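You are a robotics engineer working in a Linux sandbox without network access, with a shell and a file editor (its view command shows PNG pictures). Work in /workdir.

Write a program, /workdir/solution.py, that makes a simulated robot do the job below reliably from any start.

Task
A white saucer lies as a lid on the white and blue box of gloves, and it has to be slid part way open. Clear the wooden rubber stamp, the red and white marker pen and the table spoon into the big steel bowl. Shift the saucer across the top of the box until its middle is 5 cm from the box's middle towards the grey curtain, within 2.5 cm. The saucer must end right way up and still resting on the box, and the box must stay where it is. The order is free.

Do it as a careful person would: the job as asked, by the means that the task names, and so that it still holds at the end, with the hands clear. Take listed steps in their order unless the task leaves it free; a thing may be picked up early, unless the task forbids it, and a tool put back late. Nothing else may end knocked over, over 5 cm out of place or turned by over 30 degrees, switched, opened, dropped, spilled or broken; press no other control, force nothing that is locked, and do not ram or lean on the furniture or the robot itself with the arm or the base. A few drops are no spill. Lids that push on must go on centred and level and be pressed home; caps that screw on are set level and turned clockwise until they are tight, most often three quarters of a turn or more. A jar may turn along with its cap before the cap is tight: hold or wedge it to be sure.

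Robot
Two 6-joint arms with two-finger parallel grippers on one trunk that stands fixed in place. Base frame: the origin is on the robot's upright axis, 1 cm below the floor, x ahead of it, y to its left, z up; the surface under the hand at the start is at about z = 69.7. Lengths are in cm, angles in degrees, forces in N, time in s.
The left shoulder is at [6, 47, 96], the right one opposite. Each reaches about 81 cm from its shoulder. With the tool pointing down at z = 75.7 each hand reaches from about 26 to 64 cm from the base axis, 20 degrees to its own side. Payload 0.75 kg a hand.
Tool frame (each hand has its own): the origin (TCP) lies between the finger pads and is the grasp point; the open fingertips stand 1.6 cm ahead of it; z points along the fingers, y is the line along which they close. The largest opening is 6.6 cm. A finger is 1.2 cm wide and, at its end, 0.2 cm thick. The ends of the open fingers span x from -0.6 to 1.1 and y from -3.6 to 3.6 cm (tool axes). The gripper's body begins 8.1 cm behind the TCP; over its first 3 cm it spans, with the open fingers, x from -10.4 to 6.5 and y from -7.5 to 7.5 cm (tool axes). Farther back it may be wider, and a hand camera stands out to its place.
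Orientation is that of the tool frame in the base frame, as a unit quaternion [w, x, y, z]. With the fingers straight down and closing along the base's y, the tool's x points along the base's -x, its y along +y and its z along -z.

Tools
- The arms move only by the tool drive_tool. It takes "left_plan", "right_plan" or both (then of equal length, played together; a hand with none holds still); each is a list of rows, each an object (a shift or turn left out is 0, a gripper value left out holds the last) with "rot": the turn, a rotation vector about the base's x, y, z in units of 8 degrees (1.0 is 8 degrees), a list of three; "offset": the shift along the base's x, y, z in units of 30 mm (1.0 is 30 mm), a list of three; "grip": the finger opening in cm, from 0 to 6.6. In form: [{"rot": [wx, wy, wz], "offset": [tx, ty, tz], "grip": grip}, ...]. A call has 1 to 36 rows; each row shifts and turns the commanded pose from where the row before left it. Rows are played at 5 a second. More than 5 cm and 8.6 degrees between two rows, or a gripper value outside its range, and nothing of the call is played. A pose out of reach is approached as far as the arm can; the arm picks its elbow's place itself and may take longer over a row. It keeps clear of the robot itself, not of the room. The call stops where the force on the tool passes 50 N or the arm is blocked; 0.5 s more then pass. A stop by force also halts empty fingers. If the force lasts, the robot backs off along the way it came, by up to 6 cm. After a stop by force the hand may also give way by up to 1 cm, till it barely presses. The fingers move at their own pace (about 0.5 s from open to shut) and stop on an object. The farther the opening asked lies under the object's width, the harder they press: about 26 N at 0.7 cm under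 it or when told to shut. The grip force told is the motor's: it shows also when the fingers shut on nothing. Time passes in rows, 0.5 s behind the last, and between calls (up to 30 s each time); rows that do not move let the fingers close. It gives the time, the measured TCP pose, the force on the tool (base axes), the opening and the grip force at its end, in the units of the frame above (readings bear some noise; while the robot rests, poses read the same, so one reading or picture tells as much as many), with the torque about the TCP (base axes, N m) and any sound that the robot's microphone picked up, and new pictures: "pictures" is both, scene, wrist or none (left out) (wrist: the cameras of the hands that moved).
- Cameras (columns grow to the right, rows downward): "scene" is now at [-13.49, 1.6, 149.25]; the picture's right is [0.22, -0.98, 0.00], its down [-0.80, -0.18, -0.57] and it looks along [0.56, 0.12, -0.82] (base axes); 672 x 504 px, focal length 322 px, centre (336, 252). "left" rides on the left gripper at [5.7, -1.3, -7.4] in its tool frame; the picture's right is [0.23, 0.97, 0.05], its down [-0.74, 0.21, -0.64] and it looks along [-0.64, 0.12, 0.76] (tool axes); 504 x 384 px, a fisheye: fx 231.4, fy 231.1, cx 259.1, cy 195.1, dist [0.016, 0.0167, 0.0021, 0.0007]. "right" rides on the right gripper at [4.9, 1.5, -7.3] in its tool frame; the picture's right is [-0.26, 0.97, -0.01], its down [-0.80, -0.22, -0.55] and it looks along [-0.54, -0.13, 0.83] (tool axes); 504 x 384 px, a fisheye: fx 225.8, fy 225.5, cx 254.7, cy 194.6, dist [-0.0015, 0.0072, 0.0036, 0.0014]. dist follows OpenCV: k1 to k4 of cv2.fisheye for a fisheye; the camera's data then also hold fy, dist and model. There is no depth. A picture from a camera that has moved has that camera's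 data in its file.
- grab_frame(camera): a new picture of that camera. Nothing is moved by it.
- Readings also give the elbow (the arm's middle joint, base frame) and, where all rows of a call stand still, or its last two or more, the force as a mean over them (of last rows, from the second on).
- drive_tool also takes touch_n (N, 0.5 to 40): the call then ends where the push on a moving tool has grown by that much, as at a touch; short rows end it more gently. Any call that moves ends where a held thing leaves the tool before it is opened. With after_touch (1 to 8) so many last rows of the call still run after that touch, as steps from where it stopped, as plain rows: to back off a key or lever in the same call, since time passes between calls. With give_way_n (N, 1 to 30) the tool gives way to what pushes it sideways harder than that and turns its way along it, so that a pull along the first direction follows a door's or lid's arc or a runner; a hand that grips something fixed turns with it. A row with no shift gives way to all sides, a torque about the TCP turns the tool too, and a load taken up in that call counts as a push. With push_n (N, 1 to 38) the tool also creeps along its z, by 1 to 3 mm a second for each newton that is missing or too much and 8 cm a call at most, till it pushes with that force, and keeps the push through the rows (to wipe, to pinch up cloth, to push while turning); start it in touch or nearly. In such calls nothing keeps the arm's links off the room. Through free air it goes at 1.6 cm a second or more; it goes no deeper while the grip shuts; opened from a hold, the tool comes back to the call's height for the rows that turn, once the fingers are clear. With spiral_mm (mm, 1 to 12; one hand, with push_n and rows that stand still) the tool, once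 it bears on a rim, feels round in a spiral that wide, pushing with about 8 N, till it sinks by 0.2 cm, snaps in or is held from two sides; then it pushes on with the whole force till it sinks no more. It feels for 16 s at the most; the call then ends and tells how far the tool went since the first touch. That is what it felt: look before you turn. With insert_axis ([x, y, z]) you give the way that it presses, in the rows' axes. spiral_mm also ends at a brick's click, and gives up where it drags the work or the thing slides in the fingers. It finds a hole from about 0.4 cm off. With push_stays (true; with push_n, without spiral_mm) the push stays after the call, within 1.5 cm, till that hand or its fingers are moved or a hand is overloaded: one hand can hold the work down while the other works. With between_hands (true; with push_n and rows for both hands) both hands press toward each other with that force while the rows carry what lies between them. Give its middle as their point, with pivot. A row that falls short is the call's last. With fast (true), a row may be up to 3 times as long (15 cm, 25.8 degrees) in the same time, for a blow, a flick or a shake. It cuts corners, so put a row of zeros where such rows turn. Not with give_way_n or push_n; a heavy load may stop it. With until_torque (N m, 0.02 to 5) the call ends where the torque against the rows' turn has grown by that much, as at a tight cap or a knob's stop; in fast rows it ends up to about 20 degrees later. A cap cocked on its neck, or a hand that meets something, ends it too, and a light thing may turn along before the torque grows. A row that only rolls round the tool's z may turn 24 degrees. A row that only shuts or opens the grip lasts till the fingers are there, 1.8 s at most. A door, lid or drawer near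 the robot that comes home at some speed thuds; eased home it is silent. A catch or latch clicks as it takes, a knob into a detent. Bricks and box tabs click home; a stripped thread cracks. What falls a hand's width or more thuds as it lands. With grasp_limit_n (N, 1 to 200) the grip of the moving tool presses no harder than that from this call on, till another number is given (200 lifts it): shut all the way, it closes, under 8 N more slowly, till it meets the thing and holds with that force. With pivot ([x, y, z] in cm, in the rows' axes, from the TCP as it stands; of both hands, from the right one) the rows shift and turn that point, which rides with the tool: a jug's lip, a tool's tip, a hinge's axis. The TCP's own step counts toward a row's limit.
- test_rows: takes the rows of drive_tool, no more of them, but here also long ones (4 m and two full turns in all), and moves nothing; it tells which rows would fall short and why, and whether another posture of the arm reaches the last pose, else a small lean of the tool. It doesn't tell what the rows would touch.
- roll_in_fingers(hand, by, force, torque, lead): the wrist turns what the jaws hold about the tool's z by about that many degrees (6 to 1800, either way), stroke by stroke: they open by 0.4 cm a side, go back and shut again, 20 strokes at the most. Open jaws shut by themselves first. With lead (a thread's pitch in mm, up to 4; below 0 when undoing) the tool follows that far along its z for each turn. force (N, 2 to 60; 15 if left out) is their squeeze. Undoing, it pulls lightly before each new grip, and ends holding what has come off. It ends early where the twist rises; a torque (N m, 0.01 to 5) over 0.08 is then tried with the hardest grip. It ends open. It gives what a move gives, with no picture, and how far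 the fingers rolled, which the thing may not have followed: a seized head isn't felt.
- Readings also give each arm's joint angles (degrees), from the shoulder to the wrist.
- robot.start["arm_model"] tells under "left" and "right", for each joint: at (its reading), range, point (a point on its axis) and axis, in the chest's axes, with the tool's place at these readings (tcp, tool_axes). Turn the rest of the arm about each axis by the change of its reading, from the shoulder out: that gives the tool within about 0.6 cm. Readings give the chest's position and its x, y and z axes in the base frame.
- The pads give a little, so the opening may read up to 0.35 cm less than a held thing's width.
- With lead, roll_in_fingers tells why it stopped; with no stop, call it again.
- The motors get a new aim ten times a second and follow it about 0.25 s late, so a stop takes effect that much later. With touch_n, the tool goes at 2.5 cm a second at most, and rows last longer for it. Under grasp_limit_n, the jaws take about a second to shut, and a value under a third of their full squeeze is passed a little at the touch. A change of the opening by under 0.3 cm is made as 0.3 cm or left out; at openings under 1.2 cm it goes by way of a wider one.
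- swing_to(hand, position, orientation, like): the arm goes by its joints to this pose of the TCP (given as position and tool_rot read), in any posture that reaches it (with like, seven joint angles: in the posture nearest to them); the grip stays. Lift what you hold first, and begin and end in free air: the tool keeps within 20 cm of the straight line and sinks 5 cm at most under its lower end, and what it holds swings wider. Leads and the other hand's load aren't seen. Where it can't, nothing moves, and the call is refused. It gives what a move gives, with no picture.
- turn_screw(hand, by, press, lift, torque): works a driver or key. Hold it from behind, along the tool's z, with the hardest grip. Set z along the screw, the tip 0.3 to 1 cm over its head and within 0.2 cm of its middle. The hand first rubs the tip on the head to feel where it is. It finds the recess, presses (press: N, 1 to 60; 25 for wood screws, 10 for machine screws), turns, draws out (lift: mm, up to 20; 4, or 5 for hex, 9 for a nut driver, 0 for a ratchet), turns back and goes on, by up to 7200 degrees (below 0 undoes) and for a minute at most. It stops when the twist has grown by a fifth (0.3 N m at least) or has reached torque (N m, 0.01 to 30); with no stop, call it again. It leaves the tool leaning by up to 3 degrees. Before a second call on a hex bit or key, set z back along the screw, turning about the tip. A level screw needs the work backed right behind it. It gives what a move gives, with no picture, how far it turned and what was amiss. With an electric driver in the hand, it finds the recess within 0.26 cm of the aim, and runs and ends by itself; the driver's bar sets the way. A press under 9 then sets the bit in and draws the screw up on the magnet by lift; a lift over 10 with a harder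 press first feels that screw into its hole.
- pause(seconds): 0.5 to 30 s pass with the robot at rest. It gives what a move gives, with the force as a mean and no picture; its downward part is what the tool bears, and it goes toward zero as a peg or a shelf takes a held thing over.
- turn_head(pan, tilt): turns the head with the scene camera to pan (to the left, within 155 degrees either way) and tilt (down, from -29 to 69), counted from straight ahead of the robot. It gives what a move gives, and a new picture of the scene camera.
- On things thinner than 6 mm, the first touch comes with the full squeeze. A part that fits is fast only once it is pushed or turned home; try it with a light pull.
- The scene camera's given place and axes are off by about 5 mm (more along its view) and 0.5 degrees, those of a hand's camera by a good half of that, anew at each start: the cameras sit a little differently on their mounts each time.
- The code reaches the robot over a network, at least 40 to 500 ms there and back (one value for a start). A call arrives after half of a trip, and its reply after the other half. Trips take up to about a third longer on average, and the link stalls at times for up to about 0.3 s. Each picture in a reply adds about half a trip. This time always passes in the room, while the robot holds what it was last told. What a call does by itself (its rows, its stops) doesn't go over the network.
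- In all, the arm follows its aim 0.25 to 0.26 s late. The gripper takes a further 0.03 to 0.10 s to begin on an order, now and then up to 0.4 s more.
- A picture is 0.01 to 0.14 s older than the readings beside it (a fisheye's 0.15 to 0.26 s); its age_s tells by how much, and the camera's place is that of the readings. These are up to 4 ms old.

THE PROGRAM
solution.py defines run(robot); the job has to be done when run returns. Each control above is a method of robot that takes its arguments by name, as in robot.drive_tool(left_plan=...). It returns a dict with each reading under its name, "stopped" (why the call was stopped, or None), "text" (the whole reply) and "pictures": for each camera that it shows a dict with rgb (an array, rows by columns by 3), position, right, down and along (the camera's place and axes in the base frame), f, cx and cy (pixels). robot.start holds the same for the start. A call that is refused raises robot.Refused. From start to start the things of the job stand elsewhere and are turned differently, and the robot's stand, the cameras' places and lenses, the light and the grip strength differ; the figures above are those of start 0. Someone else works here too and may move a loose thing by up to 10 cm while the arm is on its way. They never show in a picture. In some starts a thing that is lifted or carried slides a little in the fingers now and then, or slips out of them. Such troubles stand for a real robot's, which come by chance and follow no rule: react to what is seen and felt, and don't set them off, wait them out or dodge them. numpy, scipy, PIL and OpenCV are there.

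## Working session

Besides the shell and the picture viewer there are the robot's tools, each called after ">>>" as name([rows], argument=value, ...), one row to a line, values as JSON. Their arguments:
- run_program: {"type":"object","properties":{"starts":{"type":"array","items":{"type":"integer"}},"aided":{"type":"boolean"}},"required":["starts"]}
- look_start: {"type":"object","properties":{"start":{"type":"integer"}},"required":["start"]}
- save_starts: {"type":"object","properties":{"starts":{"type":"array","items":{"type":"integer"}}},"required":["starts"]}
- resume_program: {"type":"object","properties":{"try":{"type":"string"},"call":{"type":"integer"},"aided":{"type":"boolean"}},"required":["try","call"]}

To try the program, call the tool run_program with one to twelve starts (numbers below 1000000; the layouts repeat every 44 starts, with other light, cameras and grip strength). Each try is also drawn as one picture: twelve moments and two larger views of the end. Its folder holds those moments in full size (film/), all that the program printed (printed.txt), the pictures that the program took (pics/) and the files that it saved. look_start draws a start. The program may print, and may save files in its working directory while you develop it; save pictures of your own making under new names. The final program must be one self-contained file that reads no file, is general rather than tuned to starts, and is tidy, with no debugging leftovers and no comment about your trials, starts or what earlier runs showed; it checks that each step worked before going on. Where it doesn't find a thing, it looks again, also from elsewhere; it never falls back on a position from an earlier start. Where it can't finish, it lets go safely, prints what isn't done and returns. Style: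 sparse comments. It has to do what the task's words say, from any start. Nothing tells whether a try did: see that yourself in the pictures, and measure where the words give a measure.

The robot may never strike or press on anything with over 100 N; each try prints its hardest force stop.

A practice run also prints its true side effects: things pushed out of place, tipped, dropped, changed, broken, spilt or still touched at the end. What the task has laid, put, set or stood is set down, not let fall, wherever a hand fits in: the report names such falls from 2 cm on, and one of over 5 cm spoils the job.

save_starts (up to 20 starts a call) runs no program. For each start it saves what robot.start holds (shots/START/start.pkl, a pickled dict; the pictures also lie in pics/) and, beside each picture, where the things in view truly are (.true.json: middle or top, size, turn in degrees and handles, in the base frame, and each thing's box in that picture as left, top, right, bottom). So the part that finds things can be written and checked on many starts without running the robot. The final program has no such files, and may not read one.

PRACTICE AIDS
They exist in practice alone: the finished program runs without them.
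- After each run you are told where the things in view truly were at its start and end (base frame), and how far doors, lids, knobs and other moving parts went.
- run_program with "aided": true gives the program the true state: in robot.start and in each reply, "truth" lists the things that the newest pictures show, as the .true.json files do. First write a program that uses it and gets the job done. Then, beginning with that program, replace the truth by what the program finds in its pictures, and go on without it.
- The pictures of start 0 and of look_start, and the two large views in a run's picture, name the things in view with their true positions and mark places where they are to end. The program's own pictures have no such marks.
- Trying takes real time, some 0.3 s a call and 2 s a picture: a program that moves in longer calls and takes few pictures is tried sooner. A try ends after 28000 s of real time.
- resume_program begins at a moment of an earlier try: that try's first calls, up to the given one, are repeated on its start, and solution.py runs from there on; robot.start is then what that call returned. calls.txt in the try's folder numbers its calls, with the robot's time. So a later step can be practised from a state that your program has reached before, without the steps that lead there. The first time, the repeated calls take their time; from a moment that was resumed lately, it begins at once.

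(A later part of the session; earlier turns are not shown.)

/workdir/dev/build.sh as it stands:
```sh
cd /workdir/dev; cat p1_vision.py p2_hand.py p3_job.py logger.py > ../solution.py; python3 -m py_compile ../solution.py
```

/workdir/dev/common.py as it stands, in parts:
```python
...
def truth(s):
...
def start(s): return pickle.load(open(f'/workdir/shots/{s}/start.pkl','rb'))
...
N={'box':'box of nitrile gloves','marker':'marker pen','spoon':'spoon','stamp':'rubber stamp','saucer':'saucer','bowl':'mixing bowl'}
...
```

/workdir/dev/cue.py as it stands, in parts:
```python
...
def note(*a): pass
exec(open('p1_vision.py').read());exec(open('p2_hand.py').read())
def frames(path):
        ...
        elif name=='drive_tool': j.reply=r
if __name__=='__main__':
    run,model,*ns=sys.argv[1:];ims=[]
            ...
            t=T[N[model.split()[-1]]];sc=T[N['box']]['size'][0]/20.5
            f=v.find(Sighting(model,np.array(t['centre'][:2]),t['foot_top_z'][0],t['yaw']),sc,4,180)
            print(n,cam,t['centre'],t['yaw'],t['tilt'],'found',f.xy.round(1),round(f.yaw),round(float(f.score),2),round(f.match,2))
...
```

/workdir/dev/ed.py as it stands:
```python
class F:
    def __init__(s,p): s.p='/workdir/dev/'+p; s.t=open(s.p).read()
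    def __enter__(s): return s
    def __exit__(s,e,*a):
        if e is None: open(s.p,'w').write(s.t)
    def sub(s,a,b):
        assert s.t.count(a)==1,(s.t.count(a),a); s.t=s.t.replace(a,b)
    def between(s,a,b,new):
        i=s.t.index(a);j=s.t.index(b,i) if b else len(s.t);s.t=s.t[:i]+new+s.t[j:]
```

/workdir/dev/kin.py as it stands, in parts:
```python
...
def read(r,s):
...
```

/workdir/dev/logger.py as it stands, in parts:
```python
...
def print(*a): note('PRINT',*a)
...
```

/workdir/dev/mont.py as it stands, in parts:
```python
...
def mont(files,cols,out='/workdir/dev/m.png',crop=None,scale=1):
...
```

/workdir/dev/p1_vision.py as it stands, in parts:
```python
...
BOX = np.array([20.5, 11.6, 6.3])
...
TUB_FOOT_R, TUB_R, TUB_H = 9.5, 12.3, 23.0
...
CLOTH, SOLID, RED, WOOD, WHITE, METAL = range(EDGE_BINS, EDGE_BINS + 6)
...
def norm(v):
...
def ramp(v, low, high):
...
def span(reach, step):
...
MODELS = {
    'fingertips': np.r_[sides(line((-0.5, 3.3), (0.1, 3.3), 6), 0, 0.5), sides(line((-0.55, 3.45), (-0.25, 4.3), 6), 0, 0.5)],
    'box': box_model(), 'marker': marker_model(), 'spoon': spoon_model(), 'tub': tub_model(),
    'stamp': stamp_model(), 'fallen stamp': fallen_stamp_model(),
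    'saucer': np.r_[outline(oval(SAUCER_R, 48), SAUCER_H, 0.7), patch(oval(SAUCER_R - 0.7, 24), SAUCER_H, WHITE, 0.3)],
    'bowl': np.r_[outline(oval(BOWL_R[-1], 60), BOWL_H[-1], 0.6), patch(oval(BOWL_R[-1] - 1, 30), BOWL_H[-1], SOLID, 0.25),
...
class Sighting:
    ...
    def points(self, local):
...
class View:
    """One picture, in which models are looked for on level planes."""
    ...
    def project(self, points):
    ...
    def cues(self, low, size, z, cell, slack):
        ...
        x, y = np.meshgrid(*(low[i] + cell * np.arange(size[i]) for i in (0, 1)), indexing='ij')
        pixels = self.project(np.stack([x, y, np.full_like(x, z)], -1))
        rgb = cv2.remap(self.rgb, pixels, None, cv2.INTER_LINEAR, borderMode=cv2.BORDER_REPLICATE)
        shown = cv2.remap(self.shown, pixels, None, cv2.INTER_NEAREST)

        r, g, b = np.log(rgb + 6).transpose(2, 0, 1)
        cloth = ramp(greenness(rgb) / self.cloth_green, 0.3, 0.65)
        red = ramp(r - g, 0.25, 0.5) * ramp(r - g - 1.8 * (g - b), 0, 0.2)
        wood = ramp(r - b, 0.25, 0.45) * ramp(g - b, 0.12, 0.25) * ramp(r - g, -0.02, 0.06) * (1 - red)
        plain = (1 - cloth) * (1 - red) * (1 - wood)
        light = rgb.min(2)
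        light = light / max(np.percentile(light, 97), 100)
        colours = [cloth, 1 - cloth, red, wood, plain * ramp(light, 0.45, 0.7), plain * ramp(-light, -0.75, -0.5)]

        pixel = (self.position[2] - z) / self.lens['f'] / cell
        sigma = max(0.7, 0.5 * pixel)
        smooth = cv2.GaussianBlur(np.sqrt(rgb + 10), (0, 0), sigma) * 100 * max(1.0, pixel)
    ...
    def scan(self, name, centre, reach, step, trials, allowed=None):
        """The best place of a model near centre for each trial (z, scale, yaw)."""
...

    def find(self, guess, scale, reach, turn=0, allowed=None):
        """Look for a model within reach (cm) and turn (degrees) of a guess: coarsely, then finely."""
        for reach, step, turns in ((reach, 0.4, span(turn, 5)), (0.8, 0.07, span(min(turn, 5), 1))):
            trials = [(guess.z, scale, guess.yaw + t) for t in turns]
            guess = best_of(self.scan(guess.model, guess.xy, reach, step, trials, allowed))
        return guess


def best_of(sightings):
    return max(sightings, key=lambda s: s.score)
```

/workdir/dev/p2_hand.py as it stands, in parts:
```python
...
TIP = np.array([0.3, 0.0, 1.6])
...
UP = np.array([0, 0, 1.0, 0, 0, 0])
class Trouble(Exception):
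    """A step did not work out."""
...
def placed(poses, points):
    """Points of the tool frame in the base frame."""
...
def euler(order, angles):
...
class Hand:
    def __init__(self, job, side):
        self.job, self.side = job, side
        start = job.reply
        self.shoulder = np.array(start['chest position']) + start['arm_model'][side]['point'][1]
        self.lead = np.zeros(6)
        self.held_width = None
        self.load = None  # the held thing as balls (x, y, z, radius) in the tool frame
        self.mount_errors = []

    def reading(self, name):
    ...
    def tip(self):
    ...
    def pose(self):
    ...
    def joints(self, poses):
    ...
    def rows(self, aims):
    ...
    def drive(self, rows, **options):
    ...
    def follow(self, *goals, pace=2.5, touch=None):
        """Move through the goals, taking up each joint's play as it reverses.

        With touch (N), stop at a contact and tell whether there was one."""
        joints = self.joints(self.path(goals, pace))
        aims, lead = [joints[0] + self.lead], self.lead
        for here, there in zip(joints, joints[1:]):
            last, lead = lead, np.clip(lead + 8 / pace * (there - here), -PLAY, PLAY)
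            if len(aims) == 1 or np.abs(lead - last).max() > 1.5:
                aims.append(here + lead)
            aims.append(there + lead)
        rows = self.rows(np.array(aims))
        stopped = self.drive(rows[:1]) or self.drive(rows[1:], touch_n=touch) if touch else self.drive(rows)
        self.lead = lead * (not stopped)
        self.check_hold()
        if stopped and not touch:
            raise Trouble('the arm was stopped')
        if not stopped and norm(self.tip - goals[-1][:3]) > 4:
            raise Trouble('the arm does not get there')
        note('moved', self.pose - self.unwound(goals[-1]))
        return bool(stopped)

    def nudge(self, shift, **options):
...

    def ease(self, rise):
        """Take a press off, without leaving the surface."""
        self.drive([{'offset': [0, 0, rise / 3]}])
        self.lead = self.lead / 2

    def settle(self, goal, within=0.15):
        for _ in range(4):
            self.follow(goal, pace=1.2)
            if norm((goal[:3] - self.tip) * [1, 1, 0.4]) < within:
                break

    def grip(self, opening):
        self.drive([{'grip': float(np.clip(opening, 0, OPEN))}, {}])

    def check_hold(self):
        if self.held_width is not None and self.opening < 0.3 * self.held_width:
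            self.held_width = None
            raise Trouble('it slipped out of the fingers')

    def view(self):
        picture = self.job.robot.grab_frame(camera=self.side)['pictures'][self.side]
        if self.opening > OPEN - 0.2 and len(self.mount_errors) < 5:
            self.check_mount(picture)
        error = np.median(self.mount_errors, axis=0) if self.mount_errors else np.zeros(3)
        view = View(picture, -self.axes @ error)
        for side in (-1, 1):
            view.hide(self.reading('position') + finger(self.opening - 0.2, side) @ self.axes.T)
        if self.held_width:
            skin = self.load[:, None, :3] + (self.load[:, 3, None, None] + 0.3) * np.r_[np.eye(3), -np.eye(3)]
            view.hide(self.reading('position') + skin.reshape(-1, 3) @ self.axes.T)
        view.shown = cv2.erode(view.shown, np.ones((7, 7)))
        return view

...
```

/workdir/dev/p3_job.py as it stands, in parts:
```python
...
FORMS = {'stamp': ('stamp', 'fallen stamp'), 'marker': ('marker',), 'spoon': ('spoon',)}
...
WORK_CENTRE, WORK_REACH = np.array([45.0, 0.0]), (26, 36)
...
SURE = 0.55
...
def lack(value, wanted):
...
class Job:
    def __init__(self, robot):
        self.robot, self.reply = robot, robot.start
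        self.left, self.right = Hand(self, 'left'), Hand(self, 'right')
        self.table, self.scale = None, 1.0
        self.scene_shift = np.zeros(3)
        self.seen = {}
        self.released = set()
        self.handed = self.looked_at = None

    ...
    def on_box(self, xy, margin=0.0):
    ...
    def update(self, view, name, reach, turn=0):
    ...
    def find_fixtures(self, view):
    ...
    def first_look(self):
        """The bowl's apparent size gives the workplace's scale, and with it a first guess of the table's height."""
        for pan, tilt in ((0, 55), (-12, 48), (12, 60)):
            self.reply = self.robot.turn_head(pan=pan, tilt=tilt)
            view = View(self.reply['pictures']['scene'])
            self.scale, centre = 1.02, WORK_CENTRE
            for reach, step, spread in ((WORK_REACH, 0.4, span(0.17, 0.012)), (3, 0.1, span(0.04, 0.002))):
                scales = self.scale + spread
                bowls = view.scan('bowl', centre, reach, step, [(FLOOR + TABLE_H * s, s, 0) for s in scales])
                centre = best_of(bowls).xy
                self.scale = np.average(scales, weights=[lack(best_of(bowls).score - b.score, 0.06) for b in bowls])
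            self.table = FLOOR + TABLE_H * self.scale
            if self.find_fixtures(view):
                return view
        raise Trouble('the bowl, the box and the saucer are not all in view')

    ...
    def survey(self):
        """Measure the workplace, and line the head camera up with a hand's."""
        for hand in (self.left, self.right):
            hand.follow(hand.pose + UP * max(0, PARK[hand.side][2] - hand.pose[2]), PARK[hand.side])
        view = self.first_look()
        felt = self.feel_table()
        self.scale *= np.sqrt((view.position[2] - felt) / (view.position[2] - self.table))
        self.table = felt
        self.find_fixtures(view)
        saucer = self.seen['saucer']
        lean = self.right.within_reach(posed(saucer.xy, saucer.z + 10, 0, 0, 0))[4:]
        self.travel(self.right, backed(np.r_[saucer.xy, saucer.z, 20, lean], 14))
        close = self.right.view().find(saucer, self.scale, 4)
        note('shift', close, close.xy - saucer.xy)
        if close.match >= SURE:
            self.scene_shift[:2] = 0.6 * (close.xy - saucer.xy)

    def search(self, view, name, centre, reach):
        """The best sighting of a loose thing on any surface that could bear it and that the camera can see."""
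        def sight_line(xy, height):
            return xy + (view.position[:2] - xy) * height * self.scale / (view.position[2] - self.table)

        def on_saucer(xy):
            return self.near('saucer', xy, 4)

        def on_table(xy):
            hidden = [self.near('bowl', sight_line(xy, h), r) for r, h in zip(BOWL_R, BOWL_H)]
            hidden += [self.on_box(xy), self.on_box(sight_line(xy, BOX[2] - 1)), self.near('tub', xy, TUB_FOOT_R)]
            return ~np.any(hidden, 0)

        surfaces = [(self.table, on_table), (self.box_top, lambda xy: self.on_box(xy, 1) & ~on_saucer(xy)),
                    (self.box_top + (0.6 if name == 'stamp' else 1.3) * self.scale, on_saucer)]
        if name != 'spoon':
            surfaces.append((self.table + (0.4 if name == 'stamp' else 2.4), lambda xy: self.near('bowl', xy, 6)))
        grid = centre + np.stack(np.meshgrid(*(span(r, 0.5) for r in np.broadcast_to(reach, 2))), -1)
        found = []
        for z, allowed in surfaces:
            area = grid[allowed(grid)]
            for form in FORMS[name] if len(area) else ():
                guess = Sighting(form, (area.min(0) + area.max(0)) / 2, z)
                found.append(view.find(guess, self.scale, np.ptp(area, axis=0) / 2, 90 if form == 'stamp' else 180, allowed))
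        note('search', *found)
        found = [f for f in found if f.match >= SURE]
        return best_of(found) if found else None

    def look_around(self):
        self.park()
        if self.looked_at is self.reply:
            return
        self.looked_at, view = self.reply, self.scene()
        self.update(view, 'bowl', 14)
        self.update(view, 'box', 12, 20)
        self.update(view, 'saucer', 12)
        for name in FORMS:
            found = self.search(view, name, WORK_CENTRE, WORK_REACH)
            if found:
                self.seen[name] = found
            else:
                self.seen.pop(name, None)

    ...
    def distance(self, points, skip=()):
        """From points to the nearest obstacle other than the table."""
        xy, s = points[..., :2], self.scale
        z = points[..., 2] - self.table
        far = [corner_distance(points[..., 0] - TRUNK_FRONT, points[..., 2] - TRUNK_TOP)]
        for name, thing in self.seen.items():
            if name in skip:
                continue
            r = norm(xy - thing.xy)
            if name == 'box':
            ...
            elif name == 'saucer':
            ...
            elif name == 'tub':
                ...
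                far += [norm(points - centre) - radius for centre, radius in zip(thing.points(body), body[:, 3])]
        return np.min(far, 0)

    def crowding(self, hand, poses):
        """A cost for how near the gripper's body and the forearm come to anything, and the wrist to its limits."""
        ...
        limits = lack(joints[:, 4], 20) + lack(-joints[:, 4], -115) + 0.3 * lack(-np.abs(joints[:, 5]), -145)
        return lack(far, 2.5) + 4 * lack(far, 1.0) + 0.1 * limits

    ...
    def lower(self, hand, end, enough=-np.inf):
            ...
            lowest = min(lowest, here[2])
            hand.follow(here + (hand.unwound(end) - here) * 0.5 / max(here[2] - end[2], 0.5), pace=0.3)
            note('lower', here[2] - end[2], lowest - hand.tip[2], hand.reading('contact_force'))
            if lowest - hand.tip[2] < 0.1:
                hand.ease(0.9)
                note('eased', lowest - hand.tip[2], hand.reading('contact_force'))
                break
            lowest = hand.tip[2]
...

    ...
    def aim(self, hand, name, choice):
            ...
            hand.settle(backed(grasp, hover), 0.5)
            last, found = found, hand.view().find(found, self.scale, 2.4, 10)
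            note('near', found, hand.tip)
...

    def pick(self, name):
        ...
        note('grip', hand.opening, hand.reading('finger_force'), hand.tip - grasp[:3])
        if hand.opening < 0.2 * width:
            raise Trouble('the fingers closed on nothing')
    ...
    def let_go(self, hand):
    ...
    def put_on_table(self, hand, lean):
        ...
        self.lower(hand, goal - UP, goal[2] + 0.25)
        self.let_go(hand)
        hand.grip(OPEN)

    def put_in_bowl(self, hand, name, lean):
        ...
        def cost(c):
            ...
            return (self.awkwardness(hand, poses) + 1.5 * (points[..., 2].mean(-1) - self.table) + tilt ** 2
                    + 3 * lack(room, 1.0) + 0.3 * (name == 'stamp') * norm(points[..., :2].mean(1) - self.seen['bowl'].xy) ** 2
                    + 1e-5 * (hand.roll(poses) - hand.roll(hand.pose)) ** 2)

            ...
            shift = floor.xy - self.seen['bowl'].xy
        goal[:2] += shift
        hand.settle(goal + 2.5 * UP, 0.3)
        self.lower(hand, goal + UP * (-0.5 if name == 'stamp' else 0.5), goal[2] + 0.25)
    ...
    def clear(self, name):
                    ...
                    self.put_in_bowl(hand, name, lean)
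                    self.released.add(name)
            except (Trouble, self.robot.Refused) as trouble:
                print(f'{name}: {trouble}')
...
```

View /workdir/dev/m.png

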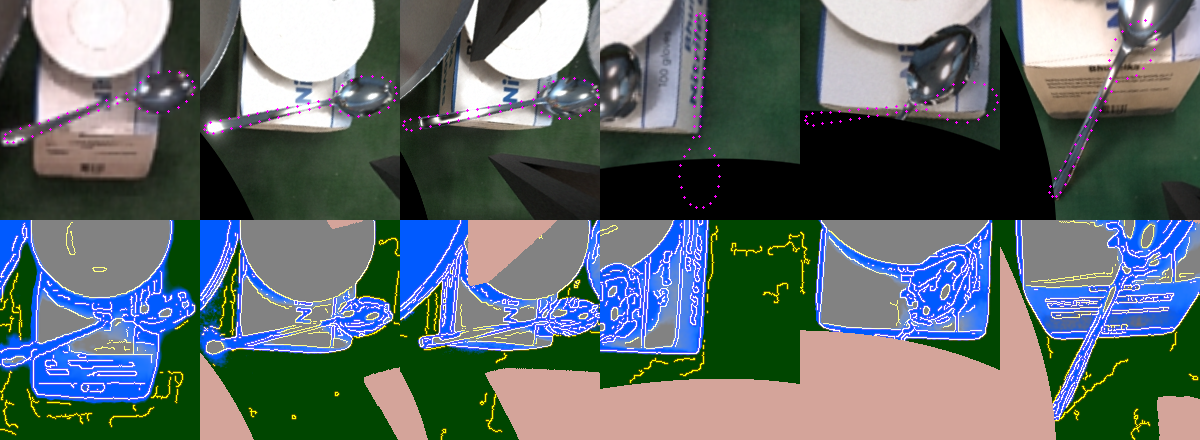

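```bash
cd /workdir/dev; python3 tl.py 011_start10 123 126 m | grep " mv" | cut -c1-150; python3 tl.py 011_start7 64 84 m | grep -v " moved" | cut -c1-150; python3 tl.py 011_start10 4 11 m | grep -v " moved" | cut -c1-150; ls ../runs/011_start7/pics | grep png | sed -n 12,22p | tr '\n' ' '
```

```text
123   mv l 2 [0 0 0] -> [33.07, -1.4, 83.63] F [-2.1, 5.5, 2.6] o 0.92 
124   mv l 6 [ 0.1 -0.2  7.1] -> [32.77, -1.35, 88.05] F [0.9, 1.5, -9.1] o 0.21 
125   mv l 7 [-0.2  0.4  6.1] -> [32.86, -1.42, 96.61] F [-13.6, 25.6, -8.0] o 0.21 
126   mv l 2 [0 0 0] -> [32.91, -1.35, 96.11] F [-5.4, 10.4, -5.6] o 6.55 
64 plan marker r [-3.2 53.  -1.4 -0.8] 3.42
65   mv r 21 [ 24.2  26.9 -13.7] -> [50.93, -15.28, 94.36] F [27.1, 20.2, 3.7] o 6.61 
66 far <marker 50.0,-11.5 z81.1 y85 s0.92 m0.92>
67   mv r 8 [ -1.2   0.5 -10.1] -> [49.77, -14.8, 86.58] F [5.4, 3.6, 5.3] o 6.61 
68 near <marker 49.6,-11.4 z81.1 y85 s0.89 m0.89> [ 49.73 -15.06  84.97]
69   mv r 2 [0 0 0] -> [49.72, -14.83, 86.44] F [4.9, 3.9, 4.9] o 3.12 
70   mv r 2 [-0.2  0.  -0.6] -> [49.55, -14.84, 85.66] F [8.3, 4.6, 4.8] o 3.12 
71   mv r 2 [-0.3  0.2 -1.4] -> [49.36, -14.64, 84.67] F [3.9, 2.8, 5.9] o 3.12 
72   mv r 1 [ 0.1 -0.1 -0. ] -> [49.31, -14.71, 84.35] F [-11.2, -9.3, -0.9] o 3.12 
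73   mv r 14 [ 0.   0.  -3.4] -> [49.3, -14.8, 83.47] F [-0.6, -1.5, -2.1] o 3.12 T
74   mv r 3 [-0.4 -0.1 -1.9] -> [49.02, -14.87, 82.95] F [4.8, 3.2, 6.4] o 3.12 
74 lower 2.25 0.52 [4.8, 3.2, 6.4]
75   mv r 1 [ 0.1 -0.1  0. ] -> [48.99, -14.91, 82.79] F [-1.1, -0.2, 4.5] o 3.12 
76   mv r 8 [ 0.4  0.2 -1.7] -> [49.02, -14.9, 82.65] F [-10.4, -6.2, -1.2] o 3.12 T
77   mv r 3 [-0.3 -0.  -1.8] -> [49.19, -14.76, 82.54] F [6.7, 4.1, 14.4] o 3.0 
77 lower 1.43 0.11 [6.7, 4.1, 14.4]
78   mv r 1 [0. 0. 0.] -> [49.22, -14.74, 82.54] F [5.9, 3.0, 15.8] o 3.04 
79   mv r 6 [ 0.2  0.1 -1.3] -> [49.31, -14.68, 82.59] F [-7.7, -5.8, 1.9] o 3.08 T
80   mv r 3 [-0.3 -0.1 -1.9] -> [49.36, -14.67, 82.56] F [-4.0, -2.1, 13.7] o 3.04 
80 lower 1.37 -0.02 [-4.0, -2.1, 13.7]
81   mv r 1 [0.  0.  0.9] -> [49.32, -14.67, 82.56] F [-6.2, -5.4, 5.0] o 3.12 
81 eased -0.02 [-6.2, -5.4, 5.0]
81 down -0.16 [-0.06 -0.01 -0.16] [ 49.33 -14.92  81.11  85.     0.68  -1.47]
82   mv r 2 [0 0 0] -> [49.34, -14.74, 82.59] F [-11.1, -9.0, 3.5] o 1.63 
82       TRUE marker [49.8, -11.3, 81.9] yaw 86.0 tilt 6 [80.8, 82.9]
82       TRUE spoon [29.4, -26.0, 75.1] yaw -94.0 tilt 3 [74.1, 76.1]
82 grip 1.63 28.20 [-0.05 -0.09 -0.13]
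83   mv r 6 [0.2 0.1 7.1] -> [49.01, -15.0, 86.83] F [-1.3, -2.1, -8.7] o 1.63 
83       TRUE marker [49.4, -11.5, 86.1] yaw 86.0 tilt 7 [85.0, 87.2]
83 lifted 1.63
84 relay [ 26.11  -1.13  74.26 -80.62  -1.03   1.26] 4.80
4   mv r 2 [0 0 0] -> [26.93, -42.03, 109.64] F [5.8, 4.4, 1.3] o 1.34 
5   mv r 27 [ 10.9  20.7 -29.5] -> [37.47, -21.15, 80.61] F [0.9, 1.5, 6.0] o 1.34 
6   mv r 1 [-0.  0. -0.] -> [37.44, -21.31, 80.52] F [2.9, 1.5, 4.9] o 1.34 
7   mv r 27 [-0.5 -0.3 -6.7] -> [37.13, -21.64, 76.73] F [-3.2, -2.6, 4.5] o 1.32 T
7       TRUE spoon [34.0, -4.6, 82.8] yaw -75.0 tilt 17 [81.2, 84.5]
8   mv r 3 [-0.6 -0.3 -1.5] -> [37.14, -21.59, 76.69] F [1.9, 1.0, 24.0] o 1.24 
8 lower 2.81 0.04 [1.9, 1.0, 24.0]
9   mv r 1 [0.  0.  0.9] -> [37.13, -21.63, 76.72] F [7.3, 6.4, 5.8] o 1.3 
9 eased 0.01 [7.3, 6.4, 5.8]
9 table right [ 36.71 -21.62  15.92] 1.79 -0.20
10   mv r 3 [0.5 0.4 6.6] -> [36.77, -21.85, 81.5] F [0.4, -1.0, -9.4] o 1.34 
11   mv r 2 [0 0 0] -> [36.74, -21.76, 81.7] F [0.5, 0.1, -8.0] o 6.59 
11 survey 1.10 75.12 <box 44.1,-5.5 z75.1 y0 s0.78 m0.78> <saucer 44.1,-5.5 z82.1 y0 s0.84 m0.84> <bowl 41.0,18.0 z75.1 y0 s0.90 m0.81> <tub 54.5,-35.
053_left.png 061_left.png 064_left.png 066_left.png 071_left.png 077_left.png 079_scene.png 082_right.png 084_right.png 102_right.png 117_scene.png 
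```

```bash
cd /workdir/dev; cat > pic.py <<'E'
# pic.py run cols scale call...
import sys,glob,pickle
from mont import mont
run,cols,sc,*ns=sys.argv[1:];L=pickle.load(open(glob.glob('/workdir/runs/'+run)[0]+'/log.pkl','rb'));n=0;ims=[]
for name,k,r in L:
    if name=='note':continue
    if name!='start':n+=1
    if str(n) in ns: ims+=[p['rgb'] for p in r['pictures'].values()]
mont(ims,int(cols),scale=float(sc))
E
python3 - <<'E'
import pickle
L=pickle.load(open('/workdir/runs/011_start7/log.pkl','rb'));n=0;o=[]
for name,k,r in L:
    if name=='note':continue
    if name!='start':n+=1
    s=[t for t in r.get('truth',[]) if t['name']=='spoon']
    v=(s[0]['centre'],s[0]['tilt']) if s else None
    if n<90 and (not o or o[-1][1]!=v): o.append((n,v))
print(o)
E
python3 pic.py 011_start7 3 0.75 64 66 68
```

```text
[(0, ([31.8, -10.8, 81.8], 0)), (77, ([31.9, -10.8, 81.7], 0)), (78, ([32.0, -10.8, 81.7], 0)), (79, ([32.1, -10.8, 81.8], 0)), (80, ([32.1, -10.9, 81.8], 0)), (82, ([29.4, -26.0, 75.1], 3)), (83, ([29.4, -26.0, 75.1], 0))]
```

View /workdir/dev/m.png

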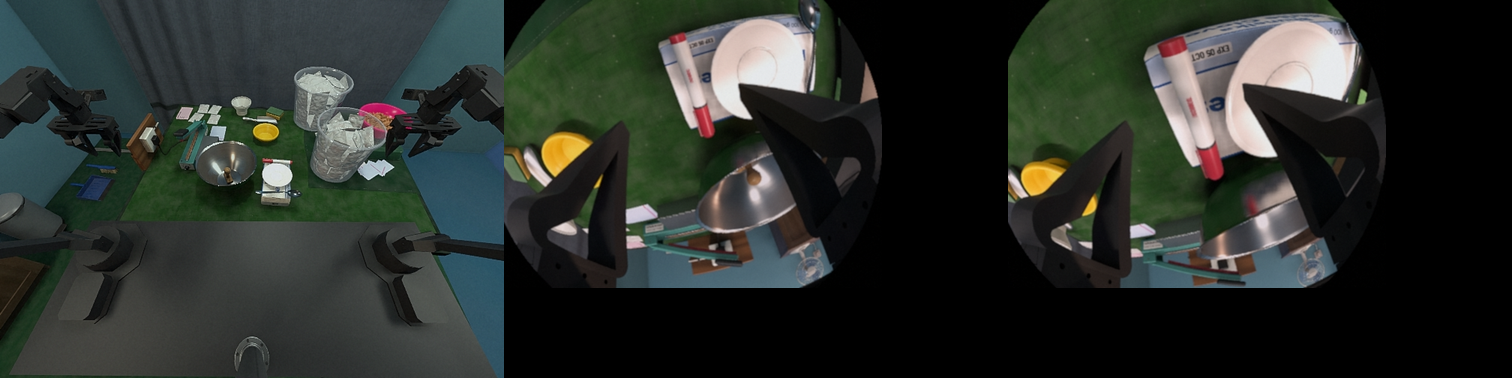

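```bash
cd /workdir/dev; cat > t12.py <<'E'
from cue import *
def col(v,p):
    uv=v.project(p);u=np.round(uv).astype(int);ok=(u[:,0]>=0)&(u[:,1]>=0)&(u[:,0]<v.rgb.shape[1])&(u[:,1]<v.rgb.shape[0])
    c=np.median(np.log(v.rgb[u[ok,1],u[ok,0]]+6),0);return np.array([c[0]-c[1],c[1]-c[2]])
def one(v,T):
    t=T[N['stamp']];sc=T[N['box']]['size'][0]/20.5
    f=v.find(Sighting('stamp',np.array(t['centre'][:2]),t['foot_top_z'][0],t['yaw']),sc,3,10)
    m=MODELS['stamp'];w=m[(m[:,4]==WOOD)&(m[:,3]>0)]
    return np.r_[col(v,f.points(w[:8,:3]*sc)),col(v,f.points(w[8:,:3]*sc)),f.match]
np.set_printoptions(precision=2,suppress=True,linewidth=200)
o=[]
for s in range(20):
    v=View(start(s)['pictures']['scene']);T=truth(s);b=T[N['box']];sc=b['size'][0]/20.5
    f=v.find(Sighting('box',np.array(b['centre'][:2]),b['foot_top_z'][0],b['yaw']),sc,3,10)
    face=col(v,f.points(np.c_[np.full(9,-10.25),np.linspace(-4,4,9),np.full(9,3)]*sc))
    print(s,one(v,T),'face',face)
for path in sorted(glob.glob('/workdir/runs/01[01]*')):
    R={}
    for n,cam,v,T,h in frames(path):
        t=T[N['stamp']]
        if n<70 and h and h.opening>6 and norm(h.tip-t['centre'])<20 and t['centre'][1]<8: R.setdefault(cam,[]).append(one(v,T))
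    print(path[-8:],*[(c[0],np.min(r,0)) for c,r in R.items()])
E
python3 t12.py | sed 's/array//g'
```

```text
0 [0.32 0.43 0.32 0.49 0.78] face [-0.05  0.03]
1 [0.22 0.43 0.25 0.47 0.78] face [0.12 0.17]
2 [0.19 0.35 0.2  0.36 0.74] face [0.09 0.19]
3 [0.26 0.34 0.27 0.36 0.8 ] face [-0.04  0.1 ]
4 [0.21 0.3  0.24 0.35 0.77] face [0.06 0.16]
5 [0.28 0.52 0.29 0.49 0.82] face [-0.01 -0.01]
6 [0.34 0.4  0.32 0.45 0.75] face [-0.08  0.09]
7 [0.22 0.36 0.24 0.33 0.76] face [0.08 0.1 ]
8 [0.29 0.44 0.3  0.48 0.78] face [0.01 0.07]
9 [0.32 0.37 0.34 0.31 0.8 ] face [0.01 0.02]
10 [0.25 0.37 0.34 0.34 0.75] face [0.07 0.19]
11 [0.25 0.21 0.28 0.24 0.58] face [0.13 0.11]
12 [0.31 0.31 0.33 0.29 0.74] face [-0.1   0.02]
13 [0.26 0.31 0.3  0.31 0.77] face [-0.07  0.03]
14 [0.21 0.38 0.22 0.37 0.8 ] face [-0.04  0.03]
15 [0.22 0.35 0.28 0.4  0.77] face [0.07 0.14]
16 [0.23 0.31 0.23 0.29 0.77] face [-0.03  0.08]
17 [0.24 0.3  0.2  0.34 0.81] face [-0.01  0.  ]
18 [0.13 0.27 0.24 0.28 0.65] face [0.   0.06]
19 [0.26 0.58 0.33 0.57 0.78] face [-0.07  0.06]
0_start1 ('r', ([0.25, 0.49, 0.24, 0.44, 0.79])) ('l', ([0.23, 0.35, 0.21, 0.29, 0.65]))
0_start2 ('r', ([0.22, 0.57, 0.22, 0.51, 0.78])) ('l', ([0.13, 0.32, 0.14, 0.27, 0.7 ]))
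0_start3 ('r', ([0.29, 0.4 , 0.26, 0.33, 0.75])) ('l', ([0.22, 0.24, 0.26, 0.26, 0.62]))
0_start4 ('r', ([0.22, 0.37, 0.2 , 0.26, 0.79])) ('l', ([0.21, 0.33, 0.2 , 0.27, 0.76]))
0_start6 ('r', ([0.34, 0.59, 0.32, 0.47, 0.82])) ('l', ([0.33, 0.51, 0.3 , 0.43, 0.74]))
_start10 ('r', ([0.34, 0.36, 0.32, 0.28, 0.8 ])) ('l', ([0.29, 0.44, 0.19, 0.28, 0.77]))
_start11 ('r', ([0.22, 0.23, 0.21, 0.19, 0.64])) ('l', ([0.25, 0.18, 0.24, 0.17, 0.45]))
1_start7 ('r', ([0.23, 0.4 , 0.23, 0.37, 0.81])) ('l', ([0.26, 0.38, 0.23, 0.34, 0.78]))
1_start8 ('r', ([0.25, 0.56, 0.23, 0.52, 0.85])) ('l', ([0.27, 0.53, 0.25, 0.49, 0.85]))
1_start9 ('r', ([0.26, 0.34, 0.23, 0.29, 0.76])) ('l', ([0.29, 0.29, 0.21, 0.23, 0.66]))
```

```bash
cd /workdir/dev; python3 - <<'E'
from ed import F
with F('p1_vision.py') as f:
    f.sub("ramp(r - b, 0.25, 0.45) * ramp(g - b, 0.12, 0.25)","ramp(r - b, 0.22, 0.4) * ramp(g - b, 0.03, 0.15)")
E
cat > t13.py <<'E'
# true and false matches of search() in logged pictures
from cue import *
from multiprocessing import Pool
exec(open('p3_job.py').read())
FOUND=[]
def note(*a):
    if a[0]=='search': FOUND[:]=a[1:]
def work(path):
    cv2.setNumThreads(1);out=[];job=Job.__new__(Job);k=0
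    for n,cam,v,T,h in frames(path):
        b=T[N['box']];job.scale=b['size'][0]/20.5;job.table=b['foot_top_z'][0]
        if cam=='scene':
            if k==0: job.find_fixtures(v)
            k+=1;job.update(v,'saucer',8)
        elif h.opening<6 or h.tip[2]<job.table+12: continue
        for name in FORMS:
            t=T[N[name]]
            job.search(v,name,*((WORK_CENTRE,WORK_REACH) if cam=='scene' else (h.tip[:2],13)))
            near=[f for f in FOUND if norm(f.xy-t['centre'][:2])<3.5 and f.model==name and abs(f.z-t['foot_top_z'][0])<2.5]
            best=best_of(FOUND);inb=job.near('bowl',np.array(t['centre'][:2]),8)
            good=best_of(near) if near else None
            if good and not inb: out.append((name,cam=='scene','true',good.score,good.match,path[-11:],n,0,0))
            if best is not good: out.append((name,cam=='scene','false' if inb or not good else 'WINS',best.score,best.match,path[-11:],n,best.model,np.r_[best.xy,best.z-job.table].round()))
    return out
if __name__=='__main__':
    R=sum(Pool(8).map(work,sorted(sum((glob.glob('/workdir/runs/'+a) for a in sys.argv[1:]),[]))),[])
    for name in FORMS:
        for scene in(True,False):
            for kind in('true','false','WINS'):
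                r=sorted([x for x in R if x[:3]==(name,scene,kind)],key=lambda x:x[4]*(1 if kind=='true' else -1))
                if r: print(name,'scene' if scene else 'wrist',kind,len(r),'med %.2f'%r[len(r)//2][4],*[f"| s{x[3]:.2f} m{x[4]:.2f} {x[5].strip('/').replace('_start','_')}:{x[6]}"+(f" {x[8]}" if kind!='true' else '') for x in r[:3]])
E
nproc; time OMP_NUM_THREADS=1 python3 t13.py '01[01]*'
```

```text
2multiprocessing.pool.RemoteTraceback: 
"""
Traceback (most recent call last):
  File "/workdir/dev/t13.py", line 20, in work
    best=best_of(FOUND);inb=job.near('bowl',np.array(t['centre'][:2]),8)
  File "<string>", line 277, in best_of
ValueError: max() iterable argument is empty
"""

The above exception was the direct cause of the following exception:

Traceback (most recent call last):
  File "/workdir/dev/t13.py", line 26, in <module>
    R=sum(Pool(8).map(work,sorted(sum((glob.glob('/workdir/runs/'+a) for a in sys.argv[1:]),[]))),[])
          ~~~~~~~~~~~^^^^^^^^^^^^^^^^^^^^^^^^^^^^^^^^^^^^^^^^^^^^^^^^^^^^^^^^^^^^^^^^^^^^^^^^^^^^
ValueError: max() iterable argument is empty

real	1m24.415s
user	2m39.883s
sys	0m2.692s
```

```bash
cd /workdir/dev; sed -i 's/^            near=\[f for/            if not FOUND: continue\n            near=[f for/; s/Pool(8)/Pool(2)/' t13.py; time OMP_NUM_THREADS=1 python3 t13.py '01[01]*' | sed 's/\.  */,/g; s/\[ */[/g'
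```

```text
stamp scene true 32 med 0.76 | s0.76 m0.63 011_11:46 | s0.77 m0.64 011_11:63 | s0.78 m0.65 011_11:75
stamp scene false 16 med 0.76 | s0.92 m0.88 011_8:80 [48,18,0.] | s0.90 m0.86 010_2:62 [49,14,0.] | s0.90 m0.86 010_2:61 [49,14,0.]
stamp wrist true 48 med 0.80 | s0.45 m0.36 011_11:17 | s0.71 m0.59 011_11:43 | s0.80 m0.66 010_1:19
stamp wrist false 49 med 0.08 | s0.74 m0.70 011_11:205 [46,18,0.] | s0.52 m0.50 011_9:99 [42,14,0.] | s0.56 m0.46 010_4:110 [43,15,0.]
stamp wrist WINS 1 med 0.50 | s0.48 m0.50 011_11:17 [42,-9,7.]
marker scene true 61 med 0.72 | s0.59 m0.59 010_4:15 | s0.60 m0.60 010_4:3 | s0.61 m0.61 010_4:69
marker scene false 15 med 0.51 | s0.68 m0.68 010_1:77 [41,27,2.] | s0.68 m0.68 010_1:78 [41,27,2.] | s0.66 m0.66 010_1:162 [40,27,2.]
marker wrist true 53 med 0.86 | s0.72 m0.74 011_9:19 | s0.68 m0.77 011_7:19 | s0.76 m0.77 011_7:13
marker wrist false 56 med 0.29 | s0.76 m0.91 010_1:75 [39,25,2.] | s0.84 m0.88 010_1:103 [38,25,2.] | s0.53 m0.56 011_9:128 [20,-21,0.]
spoon scene true 84 med 0.74 | s0.53 m0.51 011_10:128 | s0.65 m0.63 011_10:15 | s0.65 m0.64 011_10:108
spoon scene false 27 med 0.53 | s0.60 m0.59 010_2:184 [67,-30,0.] | s0.60 m0.59 010_6:188 [69,-29,0.] | s0.60 m0.58 011_8:139 [67,-26,0.]
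spoon scene WINS 1 med 0.55 | s0.57 m0.55 011_10:128 [32,-6,7.]
spoon wrist true 56 med 0.72 | s0.43 m0.35 010_4:145 | s0.41 m0.35 010_4:161 | s0.43 m0.43 010_3:43
spoon wrist false 61 med 0.52 | s0.57 m0.72 011_9:40 [35,-6,7.] | s0.54 m0.72 011_10:130 [41,-11,7.] | s0.49 m0.68 010_6:17 [58,-11,6.]
spoon wrist WINS 1 med 0.63 | s0.64 m0.63 011_10:137 [32,-4,7.]
real	3m5.226s
user	5m59.618s
sys	0m2.607s
```

```bash
cd /workdir/dev; python3 - <<'E'
from ed import F
with F('p1_vision.py') as f:
    f.between('    def find(self','def best_of','''    def find(self, guess, scale, reach, turn=0, allowed=None, stretch=0):
        """Look for a model within reach (cm) and turn (degrees) of a guess: coarsely, then finely."""
        stages = (reach, 0.4, span(turn, 5), [0]), (0.8, 0.07, span(min(turn, 5), 1), span(stretch, 0.025))
        for reach, step, turns, growths in stages:
            trials = [(guess.z, scale * (1 + g), guess.yaw + t) for t in turns for g in growths]
            guess = best_of(self.scan(guess.model, guess.xy, reach, step, trials, allowed))
        return guess


''')
with F('p2_hand.py') as f:
    f.between('    def ease(self','    def settle(self','''    def relax(self):
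        """Take a press off: command the pose that the hand has got to."""
        self.drive(self.rows(np.array([self.aim, self.joints(self.pose[None])[0]])))
        self.lead = np.zeros(6)

''')
    f.sub("        self.lead = np.zeros(6)\n        self.held_width","        self.aim = None\n        self.lead = np.zeros(6)\n        self.held_width")
    f.sub("        self.lead = lead * (not stopped)\n        self.check_hold()","        self.aim, self.lead = aims[-1], lead * (not stopped)\n        self.check_hold(stopped)")
    f.sub("""            if norm((goal[:3] - self.tip) * [1, 1, 0.4]) < within:
                break
""","""            if norm((goal[:3] - self.tip) * [1, 1, 0.4]) < within:
                break
            if self.tip[2] - goal[2] > 0.8 and self.reading('contact_force')[2] > 16:
                self.relax()
                raise Trouble('something is in the way')
""")
    f.between('    def check_hold(self','    def view(self','''    def check_hold(self, stopped):
        if self.held_width and self.opening < 0.5 * self.held_width:
            if stopped or self.opening < 0.04:
                self.held_width = None
                raise Trouble('it slipped out of the fingers')
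            # A flat handle has rolled onto its edge; allow for either way.
            self.held_width = self.opening
            rolled = [euler('X', angle).apply(self.load[:, :3] - TIP / 2) + TIP / 2 for angle in (-90, 90)]
            self.load = np.c_[np.concatenate(rolled), np.tile(self.load[:, 3], 2)]

''')
with F('p3_job.py') as f:
    f.sub("""                hand.ease(0.9)
                note('eased', lowest - hand.tip[2], hand.reading('contact_force'))
""","""                hand.relax()
                note('eased', lowest - hand.tip[2], hand.reading('contact_force'))
""")
    f.sub("* 0.5 / max(here[2] - end[2], 0.5)","* 0.4 / max(here[2] - end[2], 0.4)")
    f.sub("""            hidden += [self.on_box(xy), self.on_box(sight_line(xy, BOX[2] - 1)), self.near('tub', xy, TUB_FOOT_R)]
""","""            hidden += [self.near('tub', sight_line(xy, h), TUB_FOOT_R) for h in (0, TUB_H / 2, TUB_H)]
            hidden += [self.on_box(xy), self.on_box(sight_line(xy, BOX[2] - 1))]
""")
    f.sub("found = [f for f in found if f.match >= SURE]","found = [f for f in found if min(f.score, f.match) >= SURE + 0.04 * (name == 'spoon')]")
    f.sub("""        self.update(view, 'saucer', 12)
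        for name in FORMS:""","""        self.update(view, 'saucer', 12)
        self.find_things(view)

    def find_things(self, view):
        for name in FORMS:""")
    f.sub("""        view = self.first_look()
        felt""","""        view = self.first_look()
        self.find_things(view)
        felt""")
    f.sub("""        self.find_fixtures(view)
        saucer = self.seen['saucer']""","""        self.find_fixtures(view)
        self.find_things(view)
        saucer = self.seen['saucer']""")
    f.sub("self.released = set()","self.released = {}  # what was let go in the bowl, as balls around the bowl's axis")
    f.sub("                    self.released.add(name)\n","")
    f.sub("""        return np.min(far, 0)

    def crowding""","""        for name in self.released.keys() - self.seen.keys():
            far += [norm(points - [*self.seen['bowl'].xy, 0] - ball[:3]) - ball[3] for ball in self.released[name]]
        return np.min(far, 0)

    def crowding""")
    f.sub("""        goal[:2] += shift
""","""        body = np.c_[placed(goal, hand.load[:, :3]) - [*self.seen['bowl'].xy, 0], hand.load[:, 3]]
        goal[:2] += shift
""")
    f.sub("""        self.let_go(hand)
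        hand.nudge(UP[:3] * max(0, rim""","""        self.released[name] = body
        self.let_go(hand)
        hand.nudge(UP[:3] * max(0, rim""")
    f.sub("""                    + 3 * lack(room, 1.0) + 0.3 * (name == 'stamp') * norm(points[..., :2].mean(1) - self.seen['bowl'].xy) ** 2
""","""                    + 3 * lack(room, 1.0) + 0.4 * lack(room, 2.2)
                    + 0.3 * (name == 'stamp') * norm(points[..., :2].mean(1) - self.seen['bowl'].xy - [1.3, 0]) ** 2
""")
    f.sub("return lack(far, 2.5) + 4 * lack(far, 1.0) + 0.1 * limits","return 0.25 * lack(far, 4) + lack(far, 2.5) + 4 * lack(far, 1.0) + 0.1 * limits")
    f.sub("hand.view().find(found, self.scale, 2.4, 10)","hand.view().find(found, self.scale, 2.4, 10, stretch=0.075)")
    f.sub("if hand.opening < 0.2 * width:","if hand.opening < 0.4 * width - 0.22:")
E
python3 -c "
from scipy.spatial.transform import Rotation as R
print(R.from_euler('X',90,degrees=True).apply([[0,1,0],[1,0,0]]).round())"; sh build.sh
```

```text
[[0. 0. 1.]
 [1. 0. 0.]]
```

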